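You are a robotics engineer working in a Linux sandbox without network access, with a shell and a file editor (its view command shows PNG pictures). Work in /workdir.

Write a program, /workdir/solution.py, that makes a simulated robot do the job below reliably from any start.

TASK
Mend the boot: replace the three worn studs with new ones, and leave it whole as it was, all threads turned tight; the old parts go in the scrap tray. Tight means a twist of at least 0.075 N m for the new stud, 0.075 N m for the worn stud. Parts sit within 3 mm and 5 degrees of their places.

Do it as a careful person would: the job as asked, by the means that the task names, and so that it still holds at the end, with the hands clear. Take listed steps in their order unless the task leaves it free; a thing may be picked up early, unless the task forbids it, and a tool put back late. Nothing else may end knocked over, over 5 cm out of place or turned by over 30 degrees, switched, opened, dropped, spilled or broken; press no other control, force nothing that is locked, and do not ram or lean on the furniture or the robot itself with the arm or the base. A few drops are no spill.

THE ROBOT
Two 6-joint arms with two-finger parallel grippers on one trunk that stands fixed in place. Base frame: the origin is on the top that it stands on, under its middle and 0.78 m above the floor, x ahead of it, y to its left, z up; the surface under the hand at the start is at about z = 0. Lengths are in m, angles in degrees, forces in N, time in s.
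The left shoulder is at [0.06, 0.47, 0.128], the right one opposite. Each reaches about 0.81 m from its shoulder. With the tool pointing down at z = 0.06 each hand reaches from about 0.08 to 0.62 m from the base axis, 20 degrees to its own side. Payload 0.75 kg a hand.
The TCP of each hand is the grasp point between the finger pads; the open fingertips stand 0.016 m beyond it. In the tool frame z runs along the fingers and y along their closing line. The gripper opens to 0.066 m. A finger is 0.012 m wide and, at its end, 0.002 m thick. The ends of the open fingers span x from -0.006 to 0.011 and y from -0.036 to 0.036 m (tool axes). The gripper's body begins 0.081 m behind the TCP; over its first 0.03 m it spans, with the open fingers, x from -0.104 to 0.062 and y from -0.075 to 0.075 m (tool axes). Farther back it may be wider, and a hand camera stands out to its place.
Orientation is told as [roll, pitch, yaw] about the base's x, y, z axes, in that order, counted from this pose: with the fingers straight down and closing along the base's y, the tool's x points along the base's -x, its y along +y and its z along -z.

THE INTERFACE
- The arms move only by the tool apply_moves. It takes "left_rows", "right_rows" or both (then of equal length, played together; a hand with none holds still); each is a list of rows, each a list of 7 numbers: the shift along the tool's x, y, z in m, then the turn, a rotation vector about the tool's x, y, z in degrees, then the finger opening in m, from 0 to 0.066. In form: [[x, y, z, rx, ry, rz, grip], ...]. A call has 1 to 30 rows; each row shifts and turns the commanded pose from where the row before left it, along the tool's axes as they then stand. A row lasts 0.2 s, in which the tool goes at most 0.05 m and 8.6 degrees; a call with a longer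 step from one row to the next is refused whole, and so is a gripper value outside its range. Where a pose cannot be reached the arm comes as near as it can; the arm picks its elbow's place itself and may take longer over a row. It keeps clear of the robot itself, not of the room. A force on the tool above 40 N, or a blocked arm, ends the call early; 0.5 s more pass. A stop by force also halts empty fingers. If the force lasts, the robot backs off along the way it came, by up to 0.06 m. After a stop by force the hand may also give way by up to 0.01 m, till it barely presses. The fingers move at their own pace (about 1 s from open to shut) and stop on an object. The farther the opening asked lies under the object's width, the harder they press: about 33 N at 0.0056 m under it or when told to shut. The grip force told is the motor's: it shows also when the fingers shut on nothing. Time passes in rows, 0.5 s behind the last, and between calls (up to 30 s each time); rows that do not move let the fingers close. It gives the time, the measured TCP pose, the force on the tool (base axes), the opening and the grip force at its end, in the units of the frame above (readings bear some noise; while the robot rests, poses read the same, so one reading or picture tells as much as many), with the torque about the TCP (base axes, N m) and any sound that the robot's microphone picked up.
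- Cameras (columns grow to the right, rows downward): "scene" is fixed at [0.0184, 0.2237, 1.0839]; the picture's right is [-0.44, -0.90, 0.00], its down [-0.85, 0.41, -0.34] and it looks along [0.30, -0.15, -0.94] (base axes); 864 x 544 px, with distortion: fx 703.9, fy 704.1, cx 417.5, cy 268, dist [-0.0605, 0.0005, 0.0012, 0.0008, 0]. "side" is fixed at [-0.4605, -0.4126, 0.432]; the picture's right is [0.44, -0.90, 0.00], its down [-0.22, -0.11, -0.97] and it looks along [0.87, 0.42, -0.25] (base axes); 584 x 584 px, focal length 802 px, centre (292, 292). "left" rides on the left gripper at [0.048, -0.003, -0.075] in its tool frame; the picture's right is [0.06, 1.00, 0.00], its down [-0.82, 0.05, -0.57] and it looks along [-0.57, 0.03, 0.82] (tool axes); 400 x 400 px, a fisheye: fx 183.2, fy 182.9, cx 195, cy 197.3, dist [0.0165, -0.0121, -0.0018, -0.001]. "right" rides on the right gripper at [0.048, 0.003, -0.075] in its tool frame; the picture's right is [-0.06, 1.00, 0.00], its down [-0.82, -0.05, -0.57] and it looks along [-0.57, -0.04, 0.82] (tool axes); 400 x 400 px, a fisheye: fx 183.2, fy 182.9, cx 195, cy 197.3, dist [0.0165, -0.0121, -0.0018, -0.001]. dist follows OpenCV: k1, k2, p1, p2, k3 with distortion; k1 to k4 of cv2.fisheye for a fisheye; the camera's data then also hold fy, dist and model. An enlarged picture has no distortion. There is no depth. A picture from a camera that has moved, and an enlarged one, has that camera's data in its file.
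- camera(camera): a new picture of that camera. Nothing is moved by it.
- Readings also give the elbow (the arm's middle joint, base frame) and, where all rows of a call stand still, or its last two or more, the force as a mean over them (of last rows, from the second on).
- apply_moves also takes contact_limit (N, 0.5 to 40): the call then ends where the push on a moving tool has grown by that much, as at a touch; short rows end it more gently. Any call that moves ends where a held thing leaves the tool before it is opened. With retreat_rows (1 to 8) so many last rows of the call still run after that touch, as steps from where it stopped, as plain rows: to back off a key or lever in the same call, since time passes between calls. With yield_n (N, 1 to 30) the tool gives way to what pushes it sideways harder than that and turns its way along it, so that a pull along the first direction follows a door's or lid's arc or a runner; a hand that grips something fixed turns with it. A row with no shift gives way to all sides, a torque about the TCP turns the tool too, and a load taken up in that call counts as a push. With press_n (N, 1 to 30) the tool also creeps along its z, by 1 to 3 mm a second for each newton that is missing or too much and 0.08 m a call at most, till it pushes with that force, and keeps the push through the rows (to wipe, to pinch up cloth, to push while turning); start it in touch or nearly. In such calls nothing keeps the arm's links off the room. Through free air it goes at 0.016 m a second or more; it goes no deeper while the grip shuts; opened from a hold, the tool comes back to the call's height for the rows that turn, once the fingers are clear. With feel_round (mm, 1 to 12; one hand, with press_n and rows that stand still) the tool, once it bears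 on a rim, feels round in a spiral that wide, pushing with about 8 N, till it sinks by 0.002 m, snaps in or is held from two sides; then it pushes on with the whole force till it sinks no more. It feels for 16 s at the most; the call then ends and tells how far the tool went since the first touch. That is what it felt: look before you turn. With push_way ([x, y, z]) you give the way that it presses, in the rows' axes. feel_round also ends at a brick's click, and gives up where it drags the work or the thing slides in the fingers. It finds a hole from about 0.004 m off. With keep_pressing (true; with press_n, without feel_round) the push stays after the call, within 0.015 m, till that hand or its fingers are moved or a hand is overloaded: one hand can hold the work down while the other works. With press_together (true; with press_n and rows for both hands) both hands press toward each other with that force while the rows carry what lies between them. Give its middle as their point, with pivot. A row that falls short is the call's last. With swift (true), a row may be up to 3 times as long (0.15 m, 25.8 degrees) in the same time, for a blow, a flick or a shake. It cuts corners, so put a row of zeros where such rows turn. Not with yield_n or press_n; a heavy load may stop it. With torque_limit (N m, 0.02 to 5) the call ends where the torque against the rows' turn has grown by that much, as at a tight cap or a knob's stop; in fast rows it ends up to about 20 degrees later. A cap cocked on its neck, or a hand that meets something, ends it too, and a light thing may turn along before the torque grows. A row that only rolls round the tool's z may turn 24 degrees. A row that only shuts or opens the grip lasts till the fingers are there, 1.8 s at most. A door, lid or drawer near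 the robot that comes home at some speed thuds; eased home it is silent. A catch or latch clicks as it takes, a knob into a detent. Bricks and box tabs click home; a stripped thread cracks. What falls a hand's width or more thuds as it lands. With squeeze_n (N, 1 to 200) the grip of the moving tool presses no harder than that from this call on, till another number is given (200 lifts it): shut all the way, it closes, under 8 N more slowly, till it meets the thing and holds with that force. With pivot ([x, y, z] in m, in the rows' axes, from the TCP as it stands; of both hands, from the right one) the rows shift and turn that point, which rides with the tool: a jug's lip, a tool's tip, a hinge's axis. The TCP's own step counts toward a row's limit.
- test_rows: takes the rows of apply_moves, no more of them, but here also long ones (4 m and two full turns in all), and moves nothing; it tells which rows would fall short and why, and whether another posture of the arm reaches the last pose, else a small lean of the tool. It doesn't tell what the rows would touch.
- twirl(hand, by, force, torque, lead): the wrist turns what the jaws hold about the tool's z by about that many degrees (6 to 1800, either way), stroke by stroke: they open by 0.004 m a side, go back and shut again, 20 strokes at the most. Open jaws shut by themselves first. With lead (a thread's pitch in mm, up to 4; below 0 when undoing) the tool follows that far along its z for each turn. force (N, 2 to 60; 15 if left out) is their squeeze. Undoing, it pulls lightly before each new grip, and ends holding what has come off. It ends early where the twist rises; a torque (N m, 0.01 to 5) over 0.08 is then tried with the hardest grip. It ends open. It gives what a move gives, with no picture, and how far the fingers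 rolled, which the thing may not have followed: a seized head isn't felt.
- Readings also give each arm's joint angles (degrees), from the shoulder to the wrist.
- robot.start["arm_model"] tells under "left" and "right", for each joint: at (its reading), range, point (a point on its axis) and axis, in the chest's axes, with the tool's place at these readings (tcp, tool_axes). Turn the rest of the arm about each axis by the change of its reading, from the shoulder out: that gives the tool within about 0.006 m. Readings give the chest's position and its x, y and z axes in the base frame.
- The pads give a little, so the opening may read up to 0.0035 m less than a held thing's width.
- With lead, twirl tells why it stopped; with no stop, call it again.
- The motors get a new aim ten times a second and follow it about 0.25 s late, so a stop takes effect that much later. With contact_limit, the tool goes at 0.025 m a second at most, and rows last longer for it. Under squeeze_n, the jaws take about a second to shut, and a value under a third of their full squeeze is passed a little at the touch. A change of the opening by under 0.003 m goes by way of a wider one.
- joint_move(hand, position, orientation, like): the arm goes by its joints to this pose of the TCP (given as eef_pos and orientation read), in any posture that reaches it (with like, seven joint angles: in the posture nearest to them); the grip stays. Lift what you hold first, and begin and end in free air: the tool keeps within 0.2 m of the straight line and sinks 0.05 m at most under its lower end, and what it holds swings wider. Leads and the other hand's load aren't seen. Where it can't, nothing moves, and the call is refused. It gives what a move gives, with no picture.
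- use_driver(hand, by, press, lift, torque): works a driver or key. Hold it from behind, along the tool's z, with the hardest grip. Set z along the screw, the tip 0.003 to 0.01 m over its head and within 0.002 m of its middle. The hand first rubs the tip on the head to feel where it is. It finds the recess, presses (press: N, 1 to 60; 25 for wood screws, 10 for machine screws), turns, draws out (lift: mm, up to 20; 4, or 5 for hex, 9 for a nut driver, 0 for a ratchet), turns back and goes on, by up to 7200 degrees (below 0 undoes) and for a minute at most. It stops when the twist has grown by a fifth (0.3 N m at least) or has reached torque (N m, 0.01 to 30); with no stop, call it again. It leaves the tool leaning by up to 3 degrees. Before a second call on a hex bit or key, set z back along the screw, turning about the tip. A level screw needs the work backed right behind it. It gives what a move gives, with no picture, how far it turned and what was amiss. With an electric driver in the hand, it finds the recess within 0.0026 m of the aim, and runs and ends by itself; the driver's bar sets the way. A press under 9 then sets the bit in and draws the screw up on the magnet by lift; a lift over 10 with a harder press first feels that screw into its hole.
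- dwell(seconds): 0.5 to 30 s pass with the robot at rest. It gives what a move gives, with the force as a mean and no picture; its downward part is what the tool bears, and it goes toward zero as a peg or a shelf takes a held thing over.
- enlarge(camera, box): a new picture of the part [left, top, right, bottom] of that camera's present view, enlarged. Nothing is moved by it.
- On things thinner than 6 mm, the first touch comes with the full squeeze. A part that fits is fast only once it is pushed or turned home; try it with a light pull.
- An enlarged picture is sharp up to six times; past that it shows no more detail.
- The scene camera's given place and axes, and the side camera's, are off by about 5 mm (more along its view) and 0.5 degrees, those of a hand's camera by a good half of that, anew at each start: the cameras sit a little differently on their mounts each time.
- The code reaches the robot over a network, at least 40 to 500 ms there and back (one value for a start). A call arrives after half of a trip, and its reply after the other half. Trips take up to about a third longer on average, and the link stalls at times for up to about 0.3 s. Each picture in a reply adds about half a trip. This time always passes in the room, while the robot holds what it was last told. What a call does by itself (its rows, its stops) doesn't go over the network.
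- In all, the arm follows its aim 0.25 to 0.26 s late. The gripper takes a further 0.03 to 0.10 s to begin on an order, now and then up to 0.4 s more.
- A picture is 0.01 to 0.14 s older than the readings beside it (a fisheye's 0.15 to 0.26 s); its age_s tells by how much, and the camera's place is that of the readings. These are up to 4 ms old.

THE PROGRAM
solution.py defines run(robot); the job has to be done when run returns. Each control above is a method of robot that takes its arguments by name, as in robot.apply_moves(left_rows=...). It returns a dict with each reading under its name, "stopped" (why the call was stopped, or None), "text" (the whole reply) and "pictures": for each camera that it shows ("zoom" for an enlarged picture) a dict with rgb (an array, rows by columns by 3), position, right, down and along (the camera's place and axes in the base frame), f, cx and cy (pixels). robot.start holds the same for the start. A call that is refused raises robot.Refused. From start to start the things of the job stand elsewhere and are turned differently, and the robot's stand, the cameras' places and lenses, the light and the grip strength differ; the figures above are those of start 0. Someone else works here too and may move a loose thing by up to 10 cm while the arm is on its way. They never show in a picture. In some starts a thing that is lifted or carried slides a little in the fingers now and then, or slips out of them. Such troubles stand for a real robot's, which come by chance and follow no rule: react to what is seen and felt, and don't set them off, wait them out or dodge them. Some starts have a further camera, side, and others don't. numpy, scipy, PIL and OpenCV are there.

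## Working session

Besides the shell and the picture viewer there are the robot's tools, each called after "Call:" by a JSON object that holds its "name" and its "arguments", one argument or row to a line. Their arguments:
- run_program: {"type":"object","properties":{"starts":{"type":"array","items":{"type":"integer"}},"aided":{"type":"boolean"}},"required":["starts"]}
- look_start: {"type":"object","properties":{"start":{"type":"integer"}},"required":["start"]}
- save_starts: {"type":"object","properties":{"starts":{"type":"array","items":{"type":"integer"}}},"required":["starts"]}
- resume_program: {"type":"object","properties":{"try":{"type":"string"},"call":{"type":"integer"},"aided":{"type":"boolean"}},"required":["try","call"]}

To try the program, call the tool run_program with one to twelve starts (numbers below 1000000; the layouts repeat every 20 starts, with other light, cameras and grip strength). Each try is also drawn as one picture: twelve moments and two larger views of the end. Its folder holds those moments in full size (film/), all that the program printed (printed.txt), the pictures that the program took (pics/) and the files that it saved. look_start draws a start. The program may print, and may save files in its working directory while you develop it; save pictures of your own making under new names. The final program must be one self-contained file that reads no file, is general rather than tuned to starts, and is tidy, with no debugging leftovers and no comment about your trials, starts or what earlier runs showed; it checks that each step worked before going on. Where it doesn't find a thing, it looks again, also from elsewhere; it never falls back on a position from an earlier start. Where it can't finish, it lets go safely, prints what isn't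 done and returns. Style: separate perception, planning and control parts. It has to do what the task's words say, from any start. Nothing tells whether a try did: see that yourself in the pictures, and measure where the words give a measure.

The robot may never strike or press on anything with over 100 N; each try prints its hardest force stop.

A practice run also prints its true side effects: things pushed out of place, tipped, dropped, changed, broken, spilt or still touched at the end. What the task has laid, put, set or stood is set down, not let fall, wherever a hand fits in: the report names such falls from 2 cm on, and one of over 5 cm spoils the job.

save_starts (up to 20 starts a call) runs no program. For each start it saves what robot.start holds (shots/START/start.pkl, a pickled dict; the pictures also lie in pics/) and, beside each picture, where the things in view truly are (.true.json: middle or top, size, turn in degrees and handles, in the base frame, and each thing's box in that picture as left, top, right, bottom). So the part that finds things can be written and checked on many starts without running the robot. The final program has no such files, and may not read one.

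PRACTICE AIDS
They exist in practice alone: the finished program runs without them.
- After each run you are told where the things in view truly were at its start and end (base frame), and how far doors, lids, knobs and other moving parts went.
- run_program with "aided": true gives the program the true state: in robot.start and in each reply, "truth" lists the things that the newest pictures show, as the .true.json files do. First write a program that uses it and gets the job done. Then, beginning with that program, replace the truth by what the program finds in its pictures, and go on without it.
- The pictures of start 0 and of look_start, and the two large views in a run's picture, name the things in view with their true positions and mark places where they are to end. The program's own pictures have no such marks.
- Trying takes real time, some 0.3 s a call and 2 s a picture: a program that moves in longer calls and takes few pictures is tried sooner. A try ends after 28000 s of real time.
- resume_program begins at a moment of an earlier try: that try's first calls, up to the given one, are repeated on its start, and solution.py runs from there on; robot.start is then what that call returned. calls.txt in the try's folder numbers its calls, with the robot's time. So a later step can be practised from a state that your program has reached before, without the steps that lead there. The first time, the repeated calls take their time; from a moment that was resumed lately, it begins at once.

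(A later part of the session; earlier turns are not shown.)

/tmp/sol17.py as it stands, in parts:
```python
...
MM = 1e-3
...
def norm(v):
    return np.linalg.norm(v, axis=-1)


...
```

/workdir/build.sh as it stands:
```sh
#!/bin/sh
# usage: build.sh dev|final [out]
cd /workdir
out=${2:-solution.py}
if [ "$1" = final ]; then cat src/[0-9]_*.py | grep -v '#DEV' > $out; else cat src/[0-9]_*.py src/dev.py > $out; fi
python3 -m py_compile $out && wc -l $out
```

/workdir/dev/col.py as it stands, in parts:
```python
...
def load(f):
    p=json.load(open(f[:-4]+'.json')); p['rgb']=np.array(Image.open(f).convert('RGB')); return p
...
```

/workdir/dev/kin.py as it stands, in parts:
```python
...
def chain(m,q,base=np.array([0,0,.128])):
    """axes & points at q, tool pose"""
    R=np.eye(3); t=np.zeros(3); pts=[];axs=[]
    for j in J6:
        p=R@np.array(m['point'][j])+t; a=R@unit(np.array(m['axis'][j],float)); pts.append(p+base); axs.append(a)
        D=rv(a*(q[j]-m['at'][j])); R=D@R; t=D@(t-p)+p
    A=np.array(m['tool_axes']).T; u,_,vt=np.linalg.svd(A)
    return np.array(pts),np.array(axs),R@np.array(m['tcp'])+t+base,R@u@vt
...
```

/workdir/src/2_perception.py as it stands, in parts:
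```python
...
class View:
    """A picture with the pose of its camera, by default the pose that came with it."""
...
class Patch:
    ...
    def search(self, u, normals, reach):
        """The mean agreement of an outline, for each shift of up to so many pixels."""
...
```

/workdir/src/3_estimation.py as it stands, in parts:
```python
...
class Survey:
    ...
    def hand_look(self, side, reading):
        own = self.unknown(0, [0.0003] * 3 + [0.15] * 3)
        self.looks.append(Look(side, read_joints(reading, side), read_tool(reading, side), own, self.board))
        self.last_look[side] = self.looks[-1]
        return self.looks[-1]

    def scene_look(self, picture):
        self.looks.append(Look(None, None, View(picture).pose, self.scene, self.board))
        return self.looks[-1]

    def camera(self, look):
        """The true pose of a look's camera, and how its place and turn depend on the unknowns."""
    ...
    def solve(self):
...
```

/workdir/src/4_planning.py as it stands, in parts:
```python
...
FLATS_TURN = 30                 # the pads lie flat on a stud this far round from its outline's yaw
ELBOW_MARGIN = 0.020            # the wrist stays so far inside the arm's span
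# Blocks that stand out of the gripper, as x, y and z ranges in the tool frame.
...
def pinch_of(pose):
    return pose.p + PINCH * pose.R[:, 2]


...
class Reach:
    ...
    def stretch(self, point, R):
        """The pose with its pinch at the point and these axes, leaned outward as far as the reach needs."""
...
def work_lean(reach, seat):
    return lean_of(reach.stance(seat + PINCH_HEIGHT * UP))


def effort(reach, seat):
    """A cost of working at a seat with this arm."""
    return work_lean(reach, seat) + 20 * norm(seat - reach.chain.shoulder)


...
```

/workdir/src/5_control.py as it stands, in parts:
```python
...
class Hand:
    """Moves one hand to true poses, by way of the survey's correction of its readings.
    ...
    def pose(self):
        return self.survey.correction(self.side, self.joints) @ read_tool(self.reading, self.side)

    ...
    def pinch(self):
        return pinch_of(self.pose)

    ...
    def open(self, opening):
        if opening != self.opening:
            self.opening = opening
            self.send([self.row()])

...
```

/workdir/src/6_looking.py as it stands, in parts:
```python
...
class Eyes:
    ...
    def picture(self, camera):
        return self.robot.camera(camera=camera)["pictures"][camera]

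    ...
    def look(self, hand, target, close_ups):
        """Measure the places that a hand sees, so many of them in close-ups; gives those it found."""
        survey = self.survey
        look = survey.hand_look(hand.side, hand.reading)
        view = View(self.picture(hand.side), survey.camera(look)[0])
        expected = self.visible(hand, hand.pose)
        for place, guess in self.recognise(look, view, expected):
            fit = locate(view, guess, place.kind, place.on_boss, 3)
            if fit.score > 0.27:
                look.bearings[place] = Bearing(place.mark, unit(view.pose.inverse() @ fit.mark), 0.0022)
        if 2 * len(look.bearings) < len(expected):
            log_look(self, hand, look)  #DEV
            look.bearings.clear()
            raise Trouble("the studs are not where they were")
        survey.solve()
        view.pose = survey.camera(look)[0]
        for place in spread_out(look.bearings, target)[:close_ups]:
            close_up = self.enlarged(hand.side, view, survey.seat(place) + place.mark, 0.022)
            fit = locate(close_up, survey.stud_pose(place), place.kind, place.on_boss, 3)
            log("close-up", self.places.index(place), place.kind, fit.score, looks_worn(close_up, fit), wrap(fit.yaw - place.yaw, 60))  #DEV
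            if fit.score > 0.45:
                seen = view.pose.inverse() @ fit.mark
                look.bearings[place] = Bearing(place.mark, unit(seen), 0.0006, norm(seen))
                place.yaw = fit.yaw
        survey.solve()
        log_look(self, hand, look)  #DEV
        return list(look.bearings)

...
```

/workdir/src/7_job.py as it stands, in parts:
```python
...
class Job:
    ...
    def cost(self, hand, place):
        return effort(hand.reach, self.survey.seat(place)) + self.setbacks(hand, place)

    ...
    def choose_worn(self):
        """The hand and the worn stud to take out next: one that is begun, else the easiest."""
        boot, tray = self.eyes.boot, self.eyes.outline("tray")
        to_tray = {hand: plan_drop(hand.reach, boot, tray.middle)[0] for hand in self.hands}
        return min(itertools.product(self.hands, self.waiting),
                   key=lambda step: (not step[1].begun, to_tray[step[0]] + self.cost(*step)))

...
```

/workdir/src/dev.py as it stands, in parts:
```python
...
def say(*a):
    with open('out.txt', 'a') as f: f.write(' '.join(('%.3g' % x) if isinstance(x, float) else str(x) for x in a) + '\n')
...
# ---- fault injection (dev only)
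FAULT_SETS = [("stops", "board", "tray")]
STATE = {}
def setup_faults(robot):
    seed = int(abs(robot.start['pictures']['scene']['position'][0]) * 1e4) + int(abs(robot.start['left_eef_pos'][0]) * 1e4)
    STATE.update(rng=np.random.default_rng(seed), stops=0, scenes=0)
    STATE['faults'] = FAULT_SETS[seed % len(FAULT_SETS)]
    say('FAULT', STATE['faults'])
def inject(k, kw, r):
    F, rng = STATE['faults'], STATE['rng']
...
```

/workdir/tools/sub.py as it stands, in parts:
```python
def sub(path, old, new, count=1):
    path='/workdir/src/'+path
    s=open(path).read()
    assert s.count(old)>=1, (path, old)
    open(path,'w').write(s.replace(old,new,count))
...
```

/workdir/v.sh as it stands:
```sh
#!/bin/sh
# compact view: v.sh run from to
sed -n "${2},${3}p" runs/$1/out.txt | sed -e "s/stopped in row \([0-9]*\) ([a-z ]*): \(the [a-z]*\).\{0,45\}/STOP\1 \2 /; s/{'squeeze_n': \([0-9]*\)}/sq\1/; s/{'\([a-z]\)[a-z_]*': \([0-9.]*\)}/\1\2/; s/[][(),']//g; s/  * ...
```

```bash
cd /workdir && cat > dev/gr.py <<'E'
import sys,re,glob,numpy as np
for d in sorted(glob.glob('runs/02[2-4]_start*')):
    out=[]; mode=None; leans=[]
    for l in open(d+'/out.txt'):
        if l.startswith('==='):
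            if leans: out.append('%s%.0f'%(mode,np.median(leans)))
            w=l.split(); mode=w[1][0].upper()+('l' if 'left' in l else 'r'); leans=[]
        m=re.search(r"squeeze_n.*lean ([\d.]+)",l)
        if m: leans.append(float(m.group(1)))
    if leans: out.append('%s%.0f'%(mode,np.median(leans)))
    print(d[5:], ' '.join(out))
E
python3 dev/gr.py; cat tools/sub.py
```

```text
022_start210 Tr0 Fr0 Pr1 Tr4 Fr6 Pr5 Tl0 Fl0 Pl1
022_start216 Tl0 Fl0 Pl1 Tl0 Fl0 Pl0 Tl0 Fl0 Pl2
022_start219 Tl0 Fl0 Pl0 Tl2 Fl1 Pl2 Tl5 Fl5 Pl5
022_start233 Tr0 Fr0 Pr1 Tr1 Fr0 Pr2 Tl0 Fl0 Pl0
023_start301 Tl0 Fl0 Pl1 Tr1 Fr7 Pr2 Tl12 Fl13 Pl12
023_start302 Tr0 Fr0 Pr1 Tr0 Fr1 Pr0 Tr13 Fl0 Pl1
023_start303 Tl0 Fl0 Pl1 Tr0 Fr7 Pr0 Tl12 Fl13 Pl12
023_start304 Tl0 Fl0 Pl0 Tr0 Fr8 Pr0 Tl12 Fl13 Pl12
023_start305 Tl0 Fl0 Pl1 Tr0 Fr7 Pr0 Tl11 Fl12 Pl11
023_start306 Tr0 Fr0 Pr1 Tr0 Fr0 Pr0 Tl0 Fl0 Pl0
023_start307 Tl1 Fl1 Pl1 Tr0 Fr8 Pr0 Tl12 Fl12 Pl11
023_start308 Tl0 Fl0 Pl1 Tr0 Fr7 Pr0 Tl12 Fl13 Pl12
024_start400 Tr0 Fr1 Pr2 Tr0 Fr0 Pr2 Tr15 Tr15 Fl0 Pl1
024_start409 Tr0 Fr0 Pr1 Tr0 Fr0 Pr1 Tr13 Fl0 Pl2
024_start410 Tr0 Fr0 Pr2 Tr6 Fr8 Pr5 Tl0
024_start411 Tl0 Fl0 Pl1 Tr0 Fr7 Pr0 Tl11 Fl12 Pl12
024_start412 Tr0 Fr6 Pr0 Tl0 Fl1 Pl1 Tr14 Fl15 Pl14
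024_start413 Tr0 Fr0 Pr1 Tr0 Fr0 Pr2 Tr12 Fl0 Pl0
024_start414 Tl0 Fl0 Pl0 Tr0 Fr8 Pr0 Tl11 Fl12 Pl11
024_start415 Tl0 Fl0 Pl1 Tr0 Fr7 Pr0 Tl12 Fl12 Pl12
024_start417 Tr0 Fr7 Pr0 Tl0 Fl0 Pl1 Tl12 Fl13 Pl13
024_start418 Tl0 Fl0 Pl1 Tr0 Fr6 Pr2 Tl13 Fl14 Pl12
def sub(path, old, new, count=1):
    path='/workdir/src/'+path
    s=open(path).read()
    assert s.count(old)>=1, (path, old)
    open(path,'w').write(s.replace(old,new,count))
def between(path, a, b, new):
    path='/workdir/src/'+path
    s=open(path).read(); i=s.index(a); j=s.index(b,i+1)
    open(path,'w').write(s[:i]+new+s[j:])
G,P,E,N,C,L,J='1_geometry.py 2_perception.py 3_estimation.py 4_planning.py 5_control.py 6_looking.py 7_job.py'.split()
```

```bash
cd /workdir && grep -n "===" runs/022_start233/out.txt; n=$(grep -n "=== scrap left" runs/022_start233/out.txt | cut -d: -f1); sh v.sh 022_start233 $n $((n+62)) | grep -v -E "^ aim" | cut -c1-170; grep -n TROUBLE runs/024_start400/out.txt
```

```text
16:=== take out right [ 352.1 -150.4  131. ]
102:=== scrap right
154:=== fetch right [247.9  43.3  25. ]
183:=== put in right [ 344.1 -149.8  138.9]
303:=== take out right [407.4 -89.3 137.5]
397:=== scrap right
440:=== fetch right [253.1  -2.4  21.9]
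468:=== put in right [411.5 -89.9 138.2]
618:=== take out left [357.1  36.2 138.2]
739:=== scrap left
786:=== fetch left [258.5  87.9  23.7]
809:=== put in left [359.4  30.9 141.9]
900:=== put in left [359.2  33.1 141.7]
=== scrap left
 #422 t774 l n10 362.2 29.6 207.9 L8.0 w-150 el42 g15.6 F 6.6 -8.9 4. Tz -0.02 worn 0.362 0.033 0.207 -21.0 8 
 #423 t776 l n10 362.3 30.2 210.6 L8.2 w58 el41 g15.6 F 0.1 -0.5 -0.9 Tz -0.02 worn 0.362 0.033 0.21 130.0 8 
 #424 t780 l n14 263.6 -194.1 212.9 L47.8 w51 el38 g15.6 F -0.1 2.5 -1.7 Tz -0.02 worn 0.263 -0.191 0.213 108.0 48 worn 0.259 -0.191 0.026 -65.0 0 
 MOVED worn stud 263. -191. 213. 108 48 #425
 tray 268. -191.5 28.7 274. -192.5 28.7
 #426 t782 l n4 264.8 -193. 204.5 L47.3 w140 el40 g15.6 F 1.8 -11.4 2.5 Tz 0.05 worn 0.265 -0.191 0.203 26.0 48 worn 0.259 -0.191 0.026 -65.0 0 
 #427 t784 l n5 264.6 -160.2 208.5 L40.6 w142 el41 g15.6 F 1.9 -6.8 1.9 Tz -0.02 worn 0.265 -0.158 0.207 26.0 41 
 #428 t788 l n17 265.8 -160.4 38.9 L26.9 w143 el40 g15.6 F 0.3 4. -0.2 Tz -0.01 worn 0.265 -0.157 0.036 24.0 27 
 settle 0 -1.8 -2.1 0.8 0.311
 MOVED worn stud 265. -157. 36. 24 27 #429
 over tray 0.558
 #430 t790 l n7 263.8 -163.6 39.5 L27.2 w144 el40 g15.6 F 0.3 2.7 -0.4 Tz -0.02 worn 0.263 -0.161 0.037 23.0 28 
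 lag 2.65 0.299
 #431 t792 l n7 263.7 -160.8 36.5 L26.6 w144 el41 g15.6 F -0.3 -0.4 0.5 Tz -0.02 worn 0.263 -0.158 0.034 23.0 27 
 lag 1.69 0.438
 #432 t794 l n6 264.6 -163.5 37.8 L27.4 w144 el41 g15.6 F -2. 8.7 -0.6 Tz -0.01 worn 0.264 -0.161 0.035 23.0 28 
 lag 4.91 0.918
 #433 t796 l n7 262.9 -160.8 34.4 L26.5 w144 el41 g15.6 F -2. 9.7 -0.1 Tz -0.02 worn 0.262 -0.158 0.032 23.0 27 
 lag 3.55 0.88
 #434 t798 l n6 264.9 -162.2 33. L27.3 w143 el42 g15.6 F -0.7 5.2 0.3 Tz 0.02 worn 0.264 -0.159 0.03 23.0 28 
 lag 4.14 0.874
 #435 t800 l n6 263.4 -162.8 30.6 L27.2 w143 el42 g15.6 F -1.6 5.9 0.5 Tz -0.09 worn 0.262 -0.16 0.028 23.0 28 
 lag 3.77 1.23
 #436 t802 l n6 264.8 -162.5 29.8 L27.4 w143 el42 g15.6 F 1.5 -2.5 0.9 Tz 0.02 worn 0.264 -0.16 0.027 23.0 28 
 lag 4.9 0.979
 #437 t804 l n7 264.1 -161.4 28.3 L27.1 w143 el43 g15.6 F -1.1 5.1 3.5 Tz -0.02 worn 0.263 -0.159 0.026 23.0 28 
 lag 5.47 2.8
 #438 t805 l n6 264.3 -162.1 28.3 L27.4 w143 el43 g15.6 F -0.3 1.7 3.2 Tz 0.05 worn 0.263 -0.16 0.026 23.0 28 
 lag 7.43 4.05
 #439 t806 l n1 263.3 -162.2 27.7 L27.2 w143 el43 g28.7 F 1.4 -2.2 1.2 Tz 0.01 
 MOVED worn stud 264. -156. 24. 29 45 #440
 #440 t811 l n20 265.1 -160.1 210. L40.9 w143 el42 g28.7 F -1.1 5.4 -4.1 Tz 0.03 
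=== fetch left 258.5 87.9 23.7
 #441 t812 l n3 264.9 -160. 210.7 L40.9 w87 el42 g28.7 F -0.3 0.4 -0.7 Tz 0.02 
 #442 t816 l n13 258.9 88. 210.8 L0.9 w93 el71 g28.7 F -0.1 -0.6 -1.2 Tz -0.01 
 #443 t817 l n1 258.9 88. 211.3 L0.9 w93 el71 g65.8 F -0.8 3.4 -3. Tz -0.00 
 close-up 7 new 0.764 False -1.2
 close-up 5 new 0.292 False -2.29
 LOOK left vis 0 2 5 7 5n:0.2 7nZ:0.1/0.9 2s:1.1 0n:0.4 own 0. -0. -0. -0. -0.1 -0. lev 140.2 23.9 brd 0.5 -0.7 0.2
 #447 t822 l n10 258.5 87.5 212.1 L1.2 w-118 el71 g65.8 F 1.4 -1.4 0.3 Tz 0.01 
 #448 t824 l n10 256.7 89.4 67.2 L0.4 w-119 el92 g65.8 F 0.3 0.1 -0.5 Tz -0.01 
 close-up 7 new 0.708 False -0.678
 LOOK left vis 7 7nZ:0.0/-0.2 own 0.1 -0.1 -0.1 -0. -0.1 -0. lev 141.9 25.7 brd 0. -1. 0.3
 #451 t827 l n1 256.1 85.3 68.9 L0.5 w-119 el92 g28.9 F -0.3 1. -1.3 Tz -0.02 
 #452 t829 l n6 256.8 85.6 38.1 L0.3 w-118 el95 g28.9 F 1.1 -3.1 -1. Tz -0.00 
631:TROUBLE a stud slipped out of the fingers
```

```bash
cd /workdir && sh v.sh 024_start400 585 634 | grep -v -E "^ aim" | cut -c1-170
```

```text
 #331 t564 r n3 416.2 -84.1 148.8 L2.4 w145 el42 g15.4 F 5.1 5.7 7.9 Tz 0.11 new 0.414 -0.091 0.148 -97.0 0 
 #332 t565 r n3 416.3 -84. 149. L2.5 w147 el42 g15.4 F -6.8 -8.2 -1.1 Tz 0.22 new 0.414 -0.091 0.148 -99.0 0 
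 #333 t566 r n3 416.3 -84. 148.9 L2.4 w148 el42 g15.5 F 5.7 6.4 7.9 Tz 0.33 new 0.414 -0.091 0.148 -99.0 0 
 slack -1.9
 tight True 11.2
 #334 t567 r n1 416.1 -84. 149.5 L2.4 w150 el42 g32.3 F -5.9 -8.3 -4. Tz 0.04 
=== take out right 361.2 41.8 141.3
 MOVED new stud 414. -91. 148. -99 0 #335
 #335 t570 r n9 415.2 -84.5 212.2 L5.4 w150 el41 g32.3 F -4.1 -5.8 -4.9 Tz -0.01 
 #336 t572 r n9 359.5 44.9 209.2 L22.1 w150 el41 g32.3 F -0.7 -1. -2.3 Tz -0.05 
 #337 t573 r n1 359.7 44.9 208.5 L22.2 w150 el41 g65.5 F 4.1 8.5 3.6 Tz -0.02 
 close-up 2 worn 0.758 True -0.487
 close-up 4 new 0.576 False -0.123
 LOOK right vis 0 2 3 4 8 0n:0.3 8n:0.2 2wZ:0.0/2.1 4nZ:0.1/-1.7 3n:0.5 own 0. -0.1 0. 0. -0. 0. lev 141.9 26.1 brd -0.1 1.1 0.1
 #341 t576 r n2 360.1 44.2 209.2 L22.2 w120 el41 g65.5 F 1.6 3.4 1.1 Tz -0.01 
 #342 t577 r n5 363.5 41.8 174.9 L18.0 w120 el41 g65.5 F 6.2 11.1 3.5 Tz -0.01 
 close-up 2 worn 0.723 True -0.224
 close-up 1 new 0.632 False 3.07
 close-up 8 new 0.642 False 0.388
 LOOK right vis 1 2 8 8nZ:0.3/-0.7 2wZ:0.0/1.2 1nZ:0.3/-1.0 own -0.1 -0.1 -1.2 0.2 0. 0.1 lev 142.0 26.1 brd -0.1 0.8 0.1
 #347 t580 r n1 363.3 41.3 169.9 L17.8 w120 el42 g32.6 F 2.3 3.6 -1.6 Tz 0.01 
 #348 t581 r n5 361. 42.2 163.2 L16.7 w120 el41 g32.6 F 3.5 6.7 3.5 Tz 0.01 
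 #349 t583 r n5 361.2 41.9 159.4 L16.6 w120 el42 g32.6 F -1.6 -3. -1. Tz -0.01 
 settle 1 -0. 0.2 -1.4 0.627
 #350 t585 r n6 360.9 40.9 145.5 L14.8 w120 el42 g32.6 F -2.2 -4.1 -1.7 Tz 0.04 
 #351 t586 r n4 361.1 42.3 151. L15.4 w120 el41 g32.6 F 3.2 4.9 3.7 Tz -0.02 
 #352 t588 r n4 361.4 42.3 147. L15.3 w120 el42 g32.6 F -0.2 1.5 0.5 Tz 0.02 
 settle 2 -0.2 -0.2 1. 0.382
 #353 t588 r n1 sq200 361.5 41.8 148. L15.1 w120 el42 g16.1 F -4.4 -8.5 0.4 Tz 0.02 worn 0.36 0.035 0.145 -180.0 0 
 #354 t591 r n8 361.2 41.5 148.8 L15.0 w61 el41 g16.3 F 0.2 -0.5 0.5 Tz -0.04 worn 0.36 0.035 0.145 -121.0 0 
 slack 59.3
 #355 t592 r n1 361.9 42.3 146.4 L15.2 w61 el42 g33.2 F 1.1 3.3 1.3 Tz -0.02 
 #356 t593 r n3 361.6 41.7 146.1 L14.9 w120 el41 g33.2 F -0.7 -2.6 -1.9 Tz -0.02 
 #357 t594 r n5 360.6 41.5 148.8 L14.8 w121 el41 g33.2 F -1.4 -3.4 -1.8 Tz -0.02 
 settle 1 0.6 0.6 -0.7 0.352
 #358 t596 r n1 sq20 360.5 41.8 151.1 L15.1 w121 el40 g15.1 F -2.7 -5.9 -0.4 Tz 0.02 worn 0.36 0.035 0.145 -121.0 0 
 #359 t598 r n12 357.2 42.9 157.5 L15.4 w-66 el40 g0.0 F -3.9 -7. -2.6 Tz -0.04 STOP10 the held 6 0.035 0.145 -4.0 0 
TROUBLE a stud slipped out of the fingers
 #360 t601 r n9 356.7 45.4 207. L21.8 w-65 el40 g0.0 F 5.2 9.3 3.1 Tz 0.00 worn 0.36 0.035 0.145 -4.0 0 
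 #361 t603 r n9 354.9 44.8 271.7 L30.9 w-65 el41 g0.0 F 2.7 2.7 1.3 Tz -0.01 worn 0.36 0.035 0.145 -4.0 0 
```

```bash
cd /workdir && PYTHONPATH=tools python3 - <<'E'
from sub import *
sub(E, '''    def scene_look(self, picture):''', '''    def forget(self, side):
        """Drop all that a hand's looks have told; a board that was moved before its first look misleads them."""
        self.looks = [look for look in self.looks if look.side != side]
        del self.last_look[side]
        self.solve()

    def scene_look(self, picture):''')
sub(L, '''        survey = self.survey
        look = survey.hand_look(hand.side, hand.reading)
        view = View(self.picture(hand.side), survey.camera(look)[0])
''', '''        survey = self.survey
        previous, look = survey.last_look.get(hand.side), survey.hand_look(hand.side, hand.reading)
        view = View(self.picture(hand.side), survey.camera(look)[0])
''')
sub(L, '''            look.bearings.clear()
''', '''            look.bearings.clear()
            if previous and not previous.bearings:
                survey.forget(hand.side)
''')
sub(N, '''    return work_lean(reach, seat) + 20 * norm(seat - reach.chain.shoulder)
''', '''    lean = work_lean(reach, seat)
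    return lean + 3 * max(0.0, lean - MOST_LEAN) + 20 * norm(seat - reach.chain.shoulder)
''')
sub(N, '''ELBOW_MARGIN = 0.020 ''', '''MOST_LEAN = 16                  # beyond this a hand turns a stud badly
ELBOW_MARGIN = 0.020 ''')
sub(J, "to_tray[step[0]] + self.cost(*step)", "0.4 * to_tray[step[0]] + self.cost(*step)")
E
sh build.sh dev
```

```text
1939 solution.py
```

```bash
cd /workdir && python3 - <<'E'
s=open('src/dev.py').read()
s=s.replace('''FAULT_SETS = [("stops", "board", "tray")]''','''FAULT_SETS = [("stops", "board"), ("blind",), ("dropworn",), ("dropnew",)]''')
s=s.replace('''    STATE['faults'] = FAULT_SETS[seed % len(FAULT_SETS)]
''','''    STATE['faults'] = FAULT_SETS[seed % len(FAULT_SETS)]
    STATE['robot'] = robot
''')
s+='''
_go = Hand.go
def go(self, goal, pace=0.03):
    if self.load and 'drop' + self.load.kind in STATE['faults'] and not STATE.get('dropped') and self.pinch[2] > .19:
        a, b = self.pinch, pinch_of(goal)
        if norm(a - b) > .05:
            STATE['dropped'] = 1; t = STATE['rng'].uniform(0, 1)
            _go(self, self.reach.stretch(a + (b - a) * t, self.pose.R), pace); say('FAULT drop at', self.pinch / MM)
            STATE['robot'].apply_moves(**{self.side + '_rows': [[0, 0, 0, 0, 0, 0, .024]]})
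            STATE['robot'].apply_moves(**{self.side + '_rows': [[0, 0, 0, 0, 0, 0, 0]]})
    _go(self, goal, pace)
Hand.go = go
'''
open('src/dev.py','w').write(s)
E
sh build.sh dev; ls shots | tr '\n' ' '; python3 - <<'E'
import pickle,glob
for d in sorted(glob.glob('/workdir/shots/*'),key=lambda s:int(s.split('/')[-1])):
    s=pickle.load(open(d+'/start.pkl','rb'))
    seed=int(abs(s['pictures']['scene']['position'][0])*1e4)+int(abs(s['left_eef_pos'][0])*1e4)
    print(d.split('/')[-1],seed%4,end='; ')
E
```

```text
1952 solution.py
0 1 10 11 12 13 14 15 16 17 18 19 2 3 4 5 6 7 8 9 0 1; 1 0; 2 0; 3 3; 4 0; 5 2; 6 3; 7 2; 8 1; 9 1; 10 2; 11 1; 12 0; 13 1; 14 2; 15 2; 16 3; 17 2; 18 0; 19 1; 
```

```bash
cd /workdir && cat > tools/faults.py <<'E'
"""usage: faults.py default start=fault,fault ...   (sets dev.py's fault table)"""
import pickle,sys,re
tab={}
for a in sys.argv[2:]:
    n,f=a.split('=')
    s=pickle.load(open('/workdir/shots/%s/start.pkl'%n,'rb'))
    tab[int(abs(s['pictures']['scene']['position'][0])*1e4)+int(abs(s['left_eef_pos'][0])*1e4)]=tuple(f.split(','))
tab[None]=tuple(f for f in sys.argv[1].split(',') if f!='none')
s=open('/workdir/src/dev.py').read()
s=re.sub(r'FAULT_SETS = .*','FAULT_SETS = %r'%tab,s)
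s=s.replace("FAULT_SETS[seed % len(FAULT_SETS)]","FAULT_SETS.get(seed, FAULT_SETS[None])")
open('/workdir/src/dev.py','w').write(s)
E
python3 tools/faults.py stops,board 9=blind 16=blind 5=dropworn 3=dropnew; grep -n FAULT_SETS src/dev.py; sh build.sh dev
```

```text
75:FAULT_SETS = {7273: ('blind',), 3787: ('blind',), 6550: ('dropworn',), 7003: ('dropnew',), None: ('stops', 'board')}
80:    STATE['faults'] = FAULT_SETS.get(seed, FAULT_SETS[None])
1952 solution.py
```

Call:
{"name": "run_program", "arguments": {
  "starts": [418,9,16,5,3],
  "aided": true
}}

```text
start 418: the program ran to its end; ended at 1308 s after 725 calls; force stops 0; side effects: none; picture: runs/026_start418/film.png
truly, at the start (base frame, m): new stud middle [0.405, 0.135, 0.148], turned 180.0 degrees; new stud middle [0.255, 0.19, 0.032], turned 180.0 degrees; new stud middle [0.255, 0.143, 0.032], turned 180.0 degrees; new stud middle [0.35, 0.009, 0.148], turned 180.0 degrees; new stud middle [0.412, -0.051, 0.148], turned 180.0 degrees; new stud middle [0.255, 0.096, 0.032], turned 180.0 degrees; worn stud middle [0.36, 0.135, 0.145], turned 180.0 degrees; worn stud middle [0.414, 0.009, 0.145], turned 180.0 degrees; worn stud middle [0.352, -0.051, 0.145], turned 180.0 degrees; scrap tray top [0.268, -0.09, 0.016], turned 180.0 degrees; black football boot middle [0.383, 0.029, 0.078], turned 180.0 degrees; loafer middle [0.36, -0.44, 0.042], turned 0.0 degrees; iron last middle [0.33, 0.03, 0.051], turned 180.0 degrees; loafer middle [0.36, -0.32, 0.042], turned 0.0 degrees; scrap tray middle [0.268, -0.09, 0.023], turned 180.0 degrees; sponge middle [0.29, 0.4, 0.016]
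truly, at the end (base frame, m): new stud middle [0.403, 0.136, 0.148], turned -180.0 degrees; new stud middle [0.413, 0.01, 0.148], turned -152.0 degrees; new stud middle [0.358, 0.136, 0.148], turned 93.0 degrees; new stud middle [0.349, 0.01, 0.148], turned -180.0 degrees; new stud middle [0.412, -0.05, 0.148], turned -180.0 degrees; new stud middle [0.352, -0.05, 0.148], turned -150.0 degrees; worn stud middle [0.26, -0.06, 0.026], turned 52.0 degrees; worn stud middle [0.268, -0.091, 0.026], turned 52.0 degrees; worn stud middle [0.261, -0.12, 0.026], turned -60.0 degrees; scrap tray top [0.268, -0.09, 0.016], turned -180.0 degrees; loafer middle [0.36, -0.44, 0.042], turned 0.0 degrees; sponge middle [0.29, 0.4, 0.016]; loafer middle [0.36, -0.32, 0.042], turned 0.0 degrees; nail brush middle [0.45, 0.4, 0.017], turned 10.0 degrees; spray bottle trigger middle [0.616, 0.363, 0.225], turned to -0.0 degrees (shut 0.0, open 20.0); microfibre cloth middle [0.37, 0.67, 0.006]
truly, parts that move: spray bottle trigger turns from 0 (shut) to 20 (open) degrees: -0 at the start, -0 to -0 on the way, -0 at the end
Looking over the bench again: the left hand met something
Looking over the bench again: the studs are not where they were
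Looking over the bench again: the studs are not where they were
Looking over the bench again: the left hand met something
Looking over the bench again: the left hand met something
Looking over the bench again: the left hand met something
Looking over the bench again: the left hand met something
The boot is mended.

start 9: the program ran to its end; ended at 1061 s after 580 calls; force stops 0; side effects: none; picture: runs/026_start9/film.png
truly, at the start (base frame, m): new stud middle [0.405, 0.035, 0.148], turned 180.0 degrees; new stud middle [0.255, 0.09, 0.032], turned 180.0 degrees; new stud middle [0.255, 0.043, 0.032], turned 180.0 degrees; new stud middle [0.35, -0.091, 0.148], turned 180.0 degrees; new stud middle [0.412, -0.151, 0.148], turned 180.0 degrees; new stud middle [0.255, -0.004, 0.032], turned 180.0 degrees; worn stud middle [0.36, 0.035, 0.145], turned 180.0 degrees; worn stud middle [0.414, -0.091, 0.145], turned 180.0 degrees; worn stud middle [0.352, -0.151, 0.145], turned 180.0 degrees; scrap tray top [0.268, -0.19, 0.016], turned 180.0 degrees; black football boot middle [0.383, -0.071, 0.078], turned 180.0 degrees; scrap tray middle [0.268, -0.19, 0.023], turned 180.0 degrees; iron last middle [0.33, -0.07, 0.051], turned 180.0 degrees; sponge middle [0.29, 0.3, 0.016]; loafer middle [0.36, -0.42, 0.042], turned 0.0 degrees; spray bottle trigger middle [0.616, 0.262, 0.225], turned to -0.0 degrees (shut 0.0, open 20.0)
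truly, at the end (base frame, m): new stud middle [0.405, 0.034, 0.148], turned 180.0 degrees; new stud middle [0.36, 0.035, 0.148], turned -156.0 degrees; new stud middle [0.352, -0.151, 0.148], turned -96.0 degrees; new stud middle [0.35, -0.091, 0.148], turned 180.0 degrees; new stud middle [0.412, -0.152, 0.148], turned 180.0 degrees; new stud middle [0.414, -0.092, 0.148], turned -172.0 degrees; worn stud middle [0.257, -0.16, 0.026], turned -61.0 degrees; worn stud middle [0.259, -0.192, 0.026], turned -65.0 degrees; worn stud middle [0.263, -0.221, 0.026], turned -70.0 degrees; scrap tray top [0.268, -0.19, 0.016], turned 180.0 degrees; loafer middle [0.36, -0.42, 0.042], turned 0.0 degrees; loafer middle [0.36, -0.54, 0.042], turned 0.0 degrees; microfibre cloth middle [0.37, 0.57, 0.006]; sponge middle [0.29, 0.3, 0.016]; nail brush middle [0.45, 0.3, 0.017], turned 10.0 degrees; spray bottle trigger middle [0.616, 0.262, 0.225], turned to -0.0 degrees (shut 0.0, open 20.0)
truly, parts that move: spray bottle trigger turns from 0 (shut) to 20 (open) degrees: -0 at the start, -0 to -0 on the way, -0 at the end
The boot is mended.

start 16: the program ran to its end; ended at 1213 s after 687 calls; force stops 0; side effects: none; picture: runs/026_start16/film.png
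truly, at the start (base frame, m): new stud middle [0.405, 0.235, 0.148], turned 180.0 degrees; new stud middle [0.255, 0.29, 0.032], turned 180.0 degrees; new stud middle [0.255, 0.243, 0.032], turned 180.0 degrees; new stud middle [0.35, 0.109, 0.148], turned 180.0 degrees; new stud middle [0.412, 0.049, 0.148], turned 180.0 degrees; new stud middle [0.255, 0.196, 0.032], turned 180.0 degrees; worn stud middle [0.36, 0.235, 0.145], turned 180.0 degrees; worn stud middle [0.414, 0.109, 0.145], turned 180.0 degrees; worn stud middle [0.352, 0.049, 0.145], turned 180.0 degrees; scrap tray top [0.268, 0.01, 0.016], turned 180.0 degrees; black football boot middle [0.383, 0.129, 0.078], turned 180.0 degrees; iron last middle [0.33, 0.13, 0.051], turned 180.0 degrees; loafer middle [0.36, -0.34, 0.042], turned 0.0 degrees; scrap tray middle [0.268, 0.01, 0.023], turned 180.0 degrees; loafer middle [0.36, -0.22, 0.042], turned 0.0 degrees; sponge middle [0.29, 0.5, 0.016]
truly, at the end (base frame, m): new stud middle [0.405, 0.235, 0.148], turned 180.0 degrees; new stud middle [0.255, 0.29, 0.032], turned -42.0 degrees; new stud middle [0.36, 0.235, 0.148], turned 103.0 degrees; new stud middle [0.35, 0.109, 0.148], turned 180.0 degrees; new stud middle [0.412, 0.049, 0.148], turned 180.0 degrees; new stud middle [0.414, 0.109, 0.148], turned 94.0 degrees; worn stud middle [0.27, 0.04, 0.026], turned -5.0 degrees; worn stud middle [0.26, 0.007, 0.026], turned 53.0 degrees; worn stud middle [0.272, -0.022, 0.026], turned 53.0 degrees; scrap tray top [0.268, 0.01, 0.016], turned 180.0 degrees; sponge middle [0.29, 0.5, 0.016]; loafer middle [0.36, -0.34, 0.042], turned 0.0 degrees; spray bottle trigger middle [0.616, 0.463, 0.225], turned to -0.0 degrees (shut 0.0, open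 20.0); nail brush middle [0.45, 0.5, 0.017], turned 10.0 degrees; loafer middle [0.36, -0.22, 0.042], turned 0.0 degrees; black football boot middle [0.383, 0.129, 0.078], turned 180.0 degrees
truly, parts that move: spray bottle trigger turns from 0 (shut) to 20 (open) degrees: -0 at the start, -0 to -0 on the way, -0 at the end
Looking over the bench again: the studs are not where they were
Looking over the bench again: the studs are not where they were
Looking over the bench again: the studs are not where they were
Looking over the bench again: the studs are not where they were
Looking over the bench again: the studs are not where they were
Looking over the bench again: the studs are not where they were
Looking over the bench again: the studs are not where they were
Looking over the bench again: the studs are not where they were
Looking over the bench again: the studs are not where they were
Looking over the bench again: the studs are not where they were
Not done: 1 new studs are not in the boot and tight

start 5: the program ran to its end; ended at 1024 s after 542 calls; force stops 0; side effects: worn stud was dropped, not set down; picture: runs/026_start5/film.png
truly, at the start (base frame, m): new stud middle [0.405, 0.135, 0.148], turned 180.0 degrees; new stud middle [0.255, 0.19, 0.032], turned 180.0 degrees; new stud middle [0.255, 0.143, 0.032], turned 180.0 degrees; new stud middle [0.35, 0.009, 0.148], turned 180.0 degrees; new stud middle [0.412, -0.051, 0.148], turned 180.0 degrees; new stud middle [0.255, 0.096, 0.032], turned 180.0 degrees; worn stud middle [0.36, 0.135, 0.145], turned 180.0 degrees; worn stud middle [0.414, 0.009, 0.145], turned 180.0 degrees; worn stud middle [0.352, -0.051, 0.145], turned 180.0 degrees; scrap tray top [0.268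, -0.09, 0.016], turned 180.0 degrees; black football boot middle [0.383, 0.029, 0.078], turned 180.0 degrees; scrap tray middle [0.268, -0.09, 0.023], turned 180.0 degrees; iron last middle [0.33, 0.03, 0.051], turned 180.0 degrees; loafer middle [0.36, -0.32, 0.042], turned 0.0 degrees; sponge middle [0.29, 0.4, 0.016]; spray bottle trigger middle [0.616, 0.363, 0.225], turned to -0.0 degrees (shut 0.0, open 20.0)
truly, at the end (base frame, m): new stud middle [0.405, 0.135, 0.148], turned -180.0 degrees; new stud middle [0.415, 0.009, 0.148], turned -138.0 degrees; new stud middle [0.36, 0.135, 0.148], turned 107.0 degrees; new stud middle [0.351, 0.009, 0.148], turned -180.0 degrees; new stud middle [0.413, -0.051, 0.148], turned -180.0 degrees; new stud middle [0.353, -0.051, 0.148], turned -150.0 degrees; worn stud middle [0.273, 0.049, 0.022], turned -18.0 degrees; worn stud middle [0.258, -0.06, 0.026], turned 111.0 degrees; worn stud middle [0.264, -0.118, 0.026], turned -59.0 degrees; scrap tray top [0.269, -0.09, 0.016], turned -180.0 degrees; loafer middle [0.36, -0.44, 0.042], turned 0.0 degrees; sponge middle [0.29, 0.4, 0.016]; loafer middle [0.36, -0.32, 0.042], turned 0.0 degrees; spray bottle trigger middle [0.616, 0.363, 0.225], turned to -0.0 degrees (shut 0.0, open 20.0); nail brush middle [0.45, 0.4, 0.017], turned 10.0 degrees; microfibre cloth middle [0.37, 0.67, 0.006]
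truly, parts that move: spray bottle trigger turns from 0 (shut) to 20 (open) degrees: -0 at the start, -0 to -0 on the way, -0 at the end
Looking over the bench again: a stud slipped out of the fingers
Not done: 1 worn studs are not in the tray

start 3: the program ran to its end; ended at 894 s after 438 calls; force stops 0; side effects: none; picture: runs/026_start3/film.png
truly, at the start (base frame, m): new stud middle [0.405, 0.135, 0.148], turned 180.0 degrees; new stud middle [0.255, 0.19, 0.032], turned 180.0 degrees; new stud middle [0.255, 0.143, 0.032], turned 180.0 degrees; new stud middle [0.35, 0.009, 0.148], turned 180.0 degrees; new stud middle [0.412, -0.051, 0.148], turned 180.0 degrees; new stud middle [0.255, 0.096, 0.032], turned 180.0 degrees; worn stud middle [0.36, 0.135, 0.145], turned 180.0 degrees; worn stud middle [0.414, 0.009, 0.145], turned 180.0 degrees; worn stud middle [0.352, -0.051, 0.145], turned 180.0 degrees; scrap tray top [0.268, -0.09, 0.016], turned 180.0 degrees; black football boot middle [0.383, 0.029, 0.078], turned 180.0 degrees; scrap tray middle [0.268, -0.09, 0.023], turned 180.0 degrees; iron last middle [0.33, 0.03, 0.051], turned 180.0 degrees; loafer middle [0.36, -0.32, 0.042], turned 0.0 degrees; sponge middle [0.29, 0.4, 0.016]; spray bottle trigger middle [0.616, 0.362, 0.225], turned to -0.0 degrees (shut 0.0, open 20.0)
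truly, at the end (base frame, m): new stud middle [0.405, 0.135, 0.148], turned 180.0 degrees; new stud middle [0.36, 0.135, 0.148], turned -146.0 degrees; new stud middle [0.317, 0.156, 0.02], turned 148.0 degrees; new stud middle [0.35, 0.009, 0.148], turned 180.0 degrees; new stud middle [0.412, -0.051, 0.148], turned 180.0 degrees; new stud middle [0.352, -0.051, 0.148], turned -151.0 degrees; worn stud middle [0.256, -0.069, 0.026], turned 51.0 degrees; worn stud middle [0.414, 0.009, 0.145], turned 180.0 degrees; worn stud middle [0.258, -0.12, 0.026], turned -59.0 degrees; scrap tray top [0.268, -0.09, 0.016], turned 180.0 degrees; loafer middle [0.36, -0.44, 0.042], turned 0.0 degrees; sponge middle [0.29, 0.4, 0.016]; loafer middle [0.36, -0.32, 0.042], turned 0.0 degrees; nail brush middle [0.45, 0.4, 0.017], turned 10.0 degrees; spray bottle trigger middle [0.616, 0.362, 0.225], turned to -0.0 degrees (shut 0.0, open 20.0); microfibre cloth middle [0.37, 0.67, 0.006]
truly, parts that move: spray bottle trigger turns from 0 (shut) to 20 (open) degrees: -0 at the start, -0 to -0 on the way, -0 at the end; middle drawer of the bench slides from 0 (shut) to 360 (open) mm: 0 at the start, 0 to 0 on the way, 0 at the end
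Looking over the bench again: a stud slipped out of the fingers
Not done: 1 new studs are not in the boot and tight; 1 worn studs are not in the tray
```

```bash
cd /workdir && grep -n -E "FAULT|TROUBLE|===|LOOK|place |RESULT" runs/026_start16/out.txt | cut -c1-200 | sed -n '1,24p'; echo ...; n=$(grep -n TROUBLE runs/026_start16/out.txt | head -1 | cut -d: -f1); sh v.sh 026_start16 $((n-16)) $((n+75)) | grep -v "^ aim" | cut -c1-170
```

```text
1:FAULT ('blind',)
7:  place new True [398.9 234.7 135.4] yaw 30 [-6.1 -0.3 -5.6]
8:  place worn True [353.7 234.1 135.4] yaw 32 [-6.3 -0.9 -5.6]
9:  place new True [346.8 105.9 135.4] yaw 34 [-3.2 -3.1 -5.6]
10:  place worn True [351.3  43.1 135.4] yaw 34 [-0.7 -5.9 -5.6]
11:  place new False [247.4 189.2  27.1] yaw 32 [-7.6 -6.8  2.1]
12:  place new False [246.  281.8  27.1] yaw 31 [-9.  -8.2  2.1]
13:  place new False [246.6 235.7  27.1] yaw 32 [-8.4 -7.3  2.1]
17:  place new True [399.1 235.2 127.2] yaw 34 [ -5.9   0.2 -13.8]
18:  place worn True [355.7 233.4 127.2] yaw 22 [ -4.3  -1.6 -13.8]
19:  place new True [381.  103.6 127.2] yaw 52 [ 31.   -5.4 -13.8]
20:  place worn True [399.4  47.5 127.2] yaw 52 [-12.6  -1.5 -13.8]
21:  place new False [268.4 155.3  45.6] yaw 50 [ 13.4 -40.7  20.6]
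22:  place new False [251.5 237.7  45.6] yaw 31 [-3.5 -5.3 20.6]
23:  place new False [256.8 195.5  45.6] yaw 33 [ 1.8 -0.5 20.6]
24:  place worn True [413.6 110.8 127.2] yaw 31 [ -0.4   1.8 -13.8]
25:  place new False [253.6 280.4  45.6] yaw 31 [-1.4 -9.6 20.6]
26:=== take out left [355.7 233.4 127.2]
32:  LOOK left vis [0, 1, 2, 3, 4, 5, 6, 7, 8] 1wZ:0.0/0.3 6n:0.7 8n:0.2 5n:0.1 7wZ:0.0/0.1 0n:0.2 own [ 0.  0. -0.  0.  0.  0.] lev 130.9 33.5 brd [70.  -3.3 15.9]
41:  LOOK left vis [1, 4, 5, 6, 7, 8] 5n:0.4 6n:0.1 8nZ:0.0/0.8 1wZ:0.0/-0.4 7wZ:0.0/-1.1 own [0.1 0.  0.1 0.  0.  0. ] lev 132.8 27.0 brd [67.9 -5.1 16.9]
120:=== scrap left
185:=== fetch left [246.6 249.6  27. ]
192:  LOOK left vis [1, 2, 3, 4, 5, 6, 7, 8] 7wZ:0.0/3.1 1s:0.3 8n:0.1 5nZ:0.0/3.3 6n:0.3 own [-0.   0.   0.1  0.   0.  -0. ] lev 133.7 25.8 brd [68.1 -5.1 16.9]
197:  LOOK left vis [4, 5] 5nZ:0.0/0.7 own [-0.   0.   0.1  0.   0.  -0. ] lev 129.8 19.6 brd [68.1 -5.1 16.9]
...
 #377 t672 l n1 408.9 104.6 141.8 L0.6 w-75 el58 g32.7 F 0.2 0.1 0.6 Tz -0.01 
=== take out left 407.3 41.9 136.3
 MOVED new stud 414. 109. 148. 94 0 #378
 #378 t675 l n9 409.6 105.1 207.6 L0.2 w-75 el41 g32.7 F -4.7 4.4 -3.9 Tz -0.01 
 #379 t676 l n4 410.1 104.2 205.6 L0.2 w-150 el41 g32.7 F 5.8 -6.5 4.3 Tz 0.00 
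 #380 t678 l n6 409.2 42.8 206.2 L11.6 w-151 el41 g32.7 F -4.1 5.2 -3. Tz -0.00 
 #381 t679 l n1 409.1 42.8 206.4 L11.6 w-151 el41 g65.6 F 0.9 -0.8 -0.3 Tz -0.00 
 close-up 3 worn 0.402 False 0.24
 close-up 0 new 0.583 False -0.687
 LOOK left vis 0 1 2 3 7 3w:0.8 7n:1.1 0nZ:0.0/-1.5 own -0.1 -0. 0.1 0. 0. -0. lev 135.7 23.4 brd 69.7 -3.4 17.3
 #385 t683 l n6 409. 41.1 206.2 L11.8 w-14 el41 g65.6 F 3.6 -5.3 3. Tz -0.01 
 #386 t685 l n5 409.8 40.8 172.8 L7.1 w-14 el40 g65.6 F 1.8 -2. 0.4 Tz 0.02 
 LOOK left vis 2 3 7 7n:0.9 own 0. 0. 0. 0. 0. 0. lev 135.7 23.4 brd 69.7 -3.4 17.3
TROUBLE the studs are not where they were
 #388 t687 l n7 409.2 41.5 203.7 L12.0 w-14 el43 g65.6 F -1. 0.9 -1.8 Tz -0.02 
 #389 t690 l n9 409.3 41.1 267.8 L21.2 w-14 el42 g65.6 F 7.5 -9.6 4.5 Tz -0.00 
 #390 t690 l n1 409.4 41.4 267.6 L21.2 w-1 el42 g65.6 F 1.4 -1.5 -1.1 Tz 0.00 
 #391 t695 l n21 297.3 474.3 317. L1.7 w1 el90 g65.6 F -1.6 0. -1.2 Tz -0.01 
 place new True 401.1 230.6 135.7 yaw 28 -3.9 -4.4 -5.3
 place new True 355.9 231.2 135.7 yaw 11 -4.1 -3.8 -5.3
 place new True 384. 93.9 135.7 yaw 52 -30. -15.1 -5.3
 place worn True 408.4 41.9 135.7 yaw 52 -3.6 -7.1 -5.3
 place new False 267.7 150.1 23.4 yaw 50 12.7 -45.9 -1.6
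 place None False 251. 240.8 23.4 yaw 30 -4. -2.2 -1.6
 place None False 250.7 194.2 23.4 yaw 30 -4.3 -1.8 -1.6
 place new True 409.8 103.9 135.7 yaw 60 -4.2 -5.1 -5.3
 place new False 251.4 287.5 23.4 yaw 29 -3.6 -2.5 -1.6
 #393 t700 l n14 303.2 225.7 276.6 L0.6 w-1 el79 g65.6 F 1.1 -0.5 0.2 Tz 0.03 
 place new True 401.1 228.8 135.7 yaw 27 -3.9 -6.2 -5.3
 place new True 355.9 229.5 135.7 yaw 11 -4.1 -5.5 -5.3
 place new True 383.9 92.1 135.7 yaw 52 -30.1 -16.9 -5.3
 place worn True 408.3 40.1 135.7 yaw 52 -3.7 -8.9 -5.3
 place new False 267.6 148.4 23.4 yaw 50 12.6 -47.6 -1.6
 place None False 250.9 239.2 23.4 yaw 30 -4.1 -3.8 -1.6
 place None False 250.6 192.5 23.4 yaw 29 -4.4 -3.5 -1.6
 place new True 409.7 102.1 135.7 yaw 8 -4.3 -6.9 -5.3
 place new False 251.3 285.9 23.4 yaw 30 -3.7 -4.1 -1.6
 place new True 345.4 102.7 135.7 yaw 30 -4.6 -6.3 -5.3
 place worn True 346.6 42.3 135.7 yaw 29 -5.4 -6.7 -5.3
=== take out left 346.6 42.3 135.7
 #397 t706 l n6 303.6 226.4 277.1 L0.6 w119 el79 g65.6 F -0.6 -0.5 0.3 Tz -0.04 
 #398 t709 l n12 348.1 42. 202.7 L1.7 w119 el40 g65.6 F 2.4 -3.9 1.3 Tz 0.00 
 close-up 10 worn 0.708 True 0.24
 close-up 1 new 0.522 False 3.71
 LOOK left vis 1 2 3 7 9 10 3w:4.0 9n:0.1 7n:0.3 10wZ:0.0/0.2 1nZ:0.1/0.6 own 0. -0.1 -0.1 -0.2 -0.1 0.1 lev 136.4 23.6 brd 68.3 -4.6 16.9
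 #402 t712 l n3 347.8 41.4 202.7 L1.8 w65 el40 g65.6 F -4.2 4.8 -4.4 Tz 0.01 
 #403 t714 l n5 346.9 42.7 170.7 L0.1 w64 el47 g65.6 F 4.4 -7.4 3. Tz 0.00 
 close-up 10 worn 0.655 True 0.19
 close-up 7 new 0.552 False 0.381
 close-up 9 new 0.801 False -1.05
 LOOK left vis 2 3 7 9 10 7nZ:0.0/3.2 9nZ:0.0/0.2 10wZ:0.0/0.1 3w:0.7 own 0. -0.1 -0.2 -0.1 -0.1 0. lev 137.1 24.2 brd 68.5 -4. 17. 
 #408 t717 l n1 346.6 43.8 170.9 L0.3 w64 el48 g32.6 F 5.3 -8.3 3.8 Tz 0.02 
 #409 t719 l n4 346.2 44.4 151.3 L0.1 w64 el53 g32.6 F 2.4 -3.9 -0.5 Tz 0.01 
 settle 0 -0.9 -0.4 0.8 0.179
 #410 t720 l n4 345.3 44.8 143.3 L0.0 w64 el55 g32.6 F 0.1 0.1 -1.1 Tz 0.01 
 settle 0 -0. -0.8 -1.2 0.0853
 #411 t721 l n1 sq200 345.5 44.7 143.4 L0.1 w64 el55 g15.5 F -1.2 1.9 -0.6 Tz -0.03 worn 0.352 0.049 0.145 180.0 0 
 gripped 1.25 15.5
 #412 t724 l n8 344.9 44.8 143.5 L0.2 w4 el55 g15.5 F -3.6 6.3 0.6 Tz -0.03 worn 0.352 0.049 0.145 -120.0 0 
 slack 59.9
 #413 t724 l n1 345.6 44.2 143.5 L0.2 w4 el55 g33.7 F 4.2 -5.8 2.4 Tz 0.02 
 #414 t726 l n6 345.4 44.6 143.4 L0.1 w124 el55 g33.7 F 3.8 -4.5 1.6 Tz 0.01 
 settle 0 -0.1 -0.6 -1.2 0.532
 #415 t728 l n1 sq20 345.1 44.3 141.7 L0.1 w124 el56 g15.7 F 5.7 -7.1 0.5 Tz 0.01 worn 0.352 0.049 0.145 -121.0 0 
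 gripped -0.54 15.7
 #416 t731 l n12 345.2 44.4 142.2 L0.2 w-150 el55 g15.7 F 1.5 -1.6 -0.3 Tz -0.03 worn 0.352 0.049 0.146 153.0 0 
 slack 333
 #417 t732 l n1 345.1 44.4 142.3 L0.2 w-150 el55 g32.7 F 3.1 -4.8 1.2 Tz -0.02 
 #418 t735 l n14 345. 44.6 143.2 L0.1 w150 el55 g32.7 F 0.7 -0.2 -0.3 Tz 0.02 
 settle 0 0.3 -0.6 -0.5 0.64
 #419 t737 l n1 sq20 345.4 44. 143.3 L0.2 w150 el55 g15.6 F -2.5 2.7 -1.1 Tz 0.00 worn 0.352 0.049 0.146 153.0 0 
 gripped 0.688 15.6
 #420 t740 l n14 345.3 43.8 144. L0.3 w-149 el55 g15.6 F 2.1 -3.7 0.3 Tz -0.01 worn 0.352 0.049 0.147 93.0 0 
 slack 632
 #421 t741 l n1 344.8 44.8 144.8 L0.1 w-150 el55 g32.6 F -3.6 6. -3.3 Tz 0.04 
 #422 t745 l n14 344.7 45.1 143.9 L0.1 w150 el55 g32.6 F -1.7 3. -1.4 Tz 0.01 
 settle 0 0.6 -1.1 -0.7 1.01
 #423 t746 l n1 sq20 344.6 44.5 144. L0.1 w150 el55 g15.7 F 2.9 -5. 2.6 Tz 0.00 worn 0.352 0.049 0.147 93.0 0 
 gripped 0.804 15.7
 #424 t750 l n14 345.2 44.7 144.6 L0.0 w-149 el55 g15.7 F 3.6 -4.8 5.3 Tz -0.04 worn 0.352 0.049 0.147 32.0 0 
 slack 932
```

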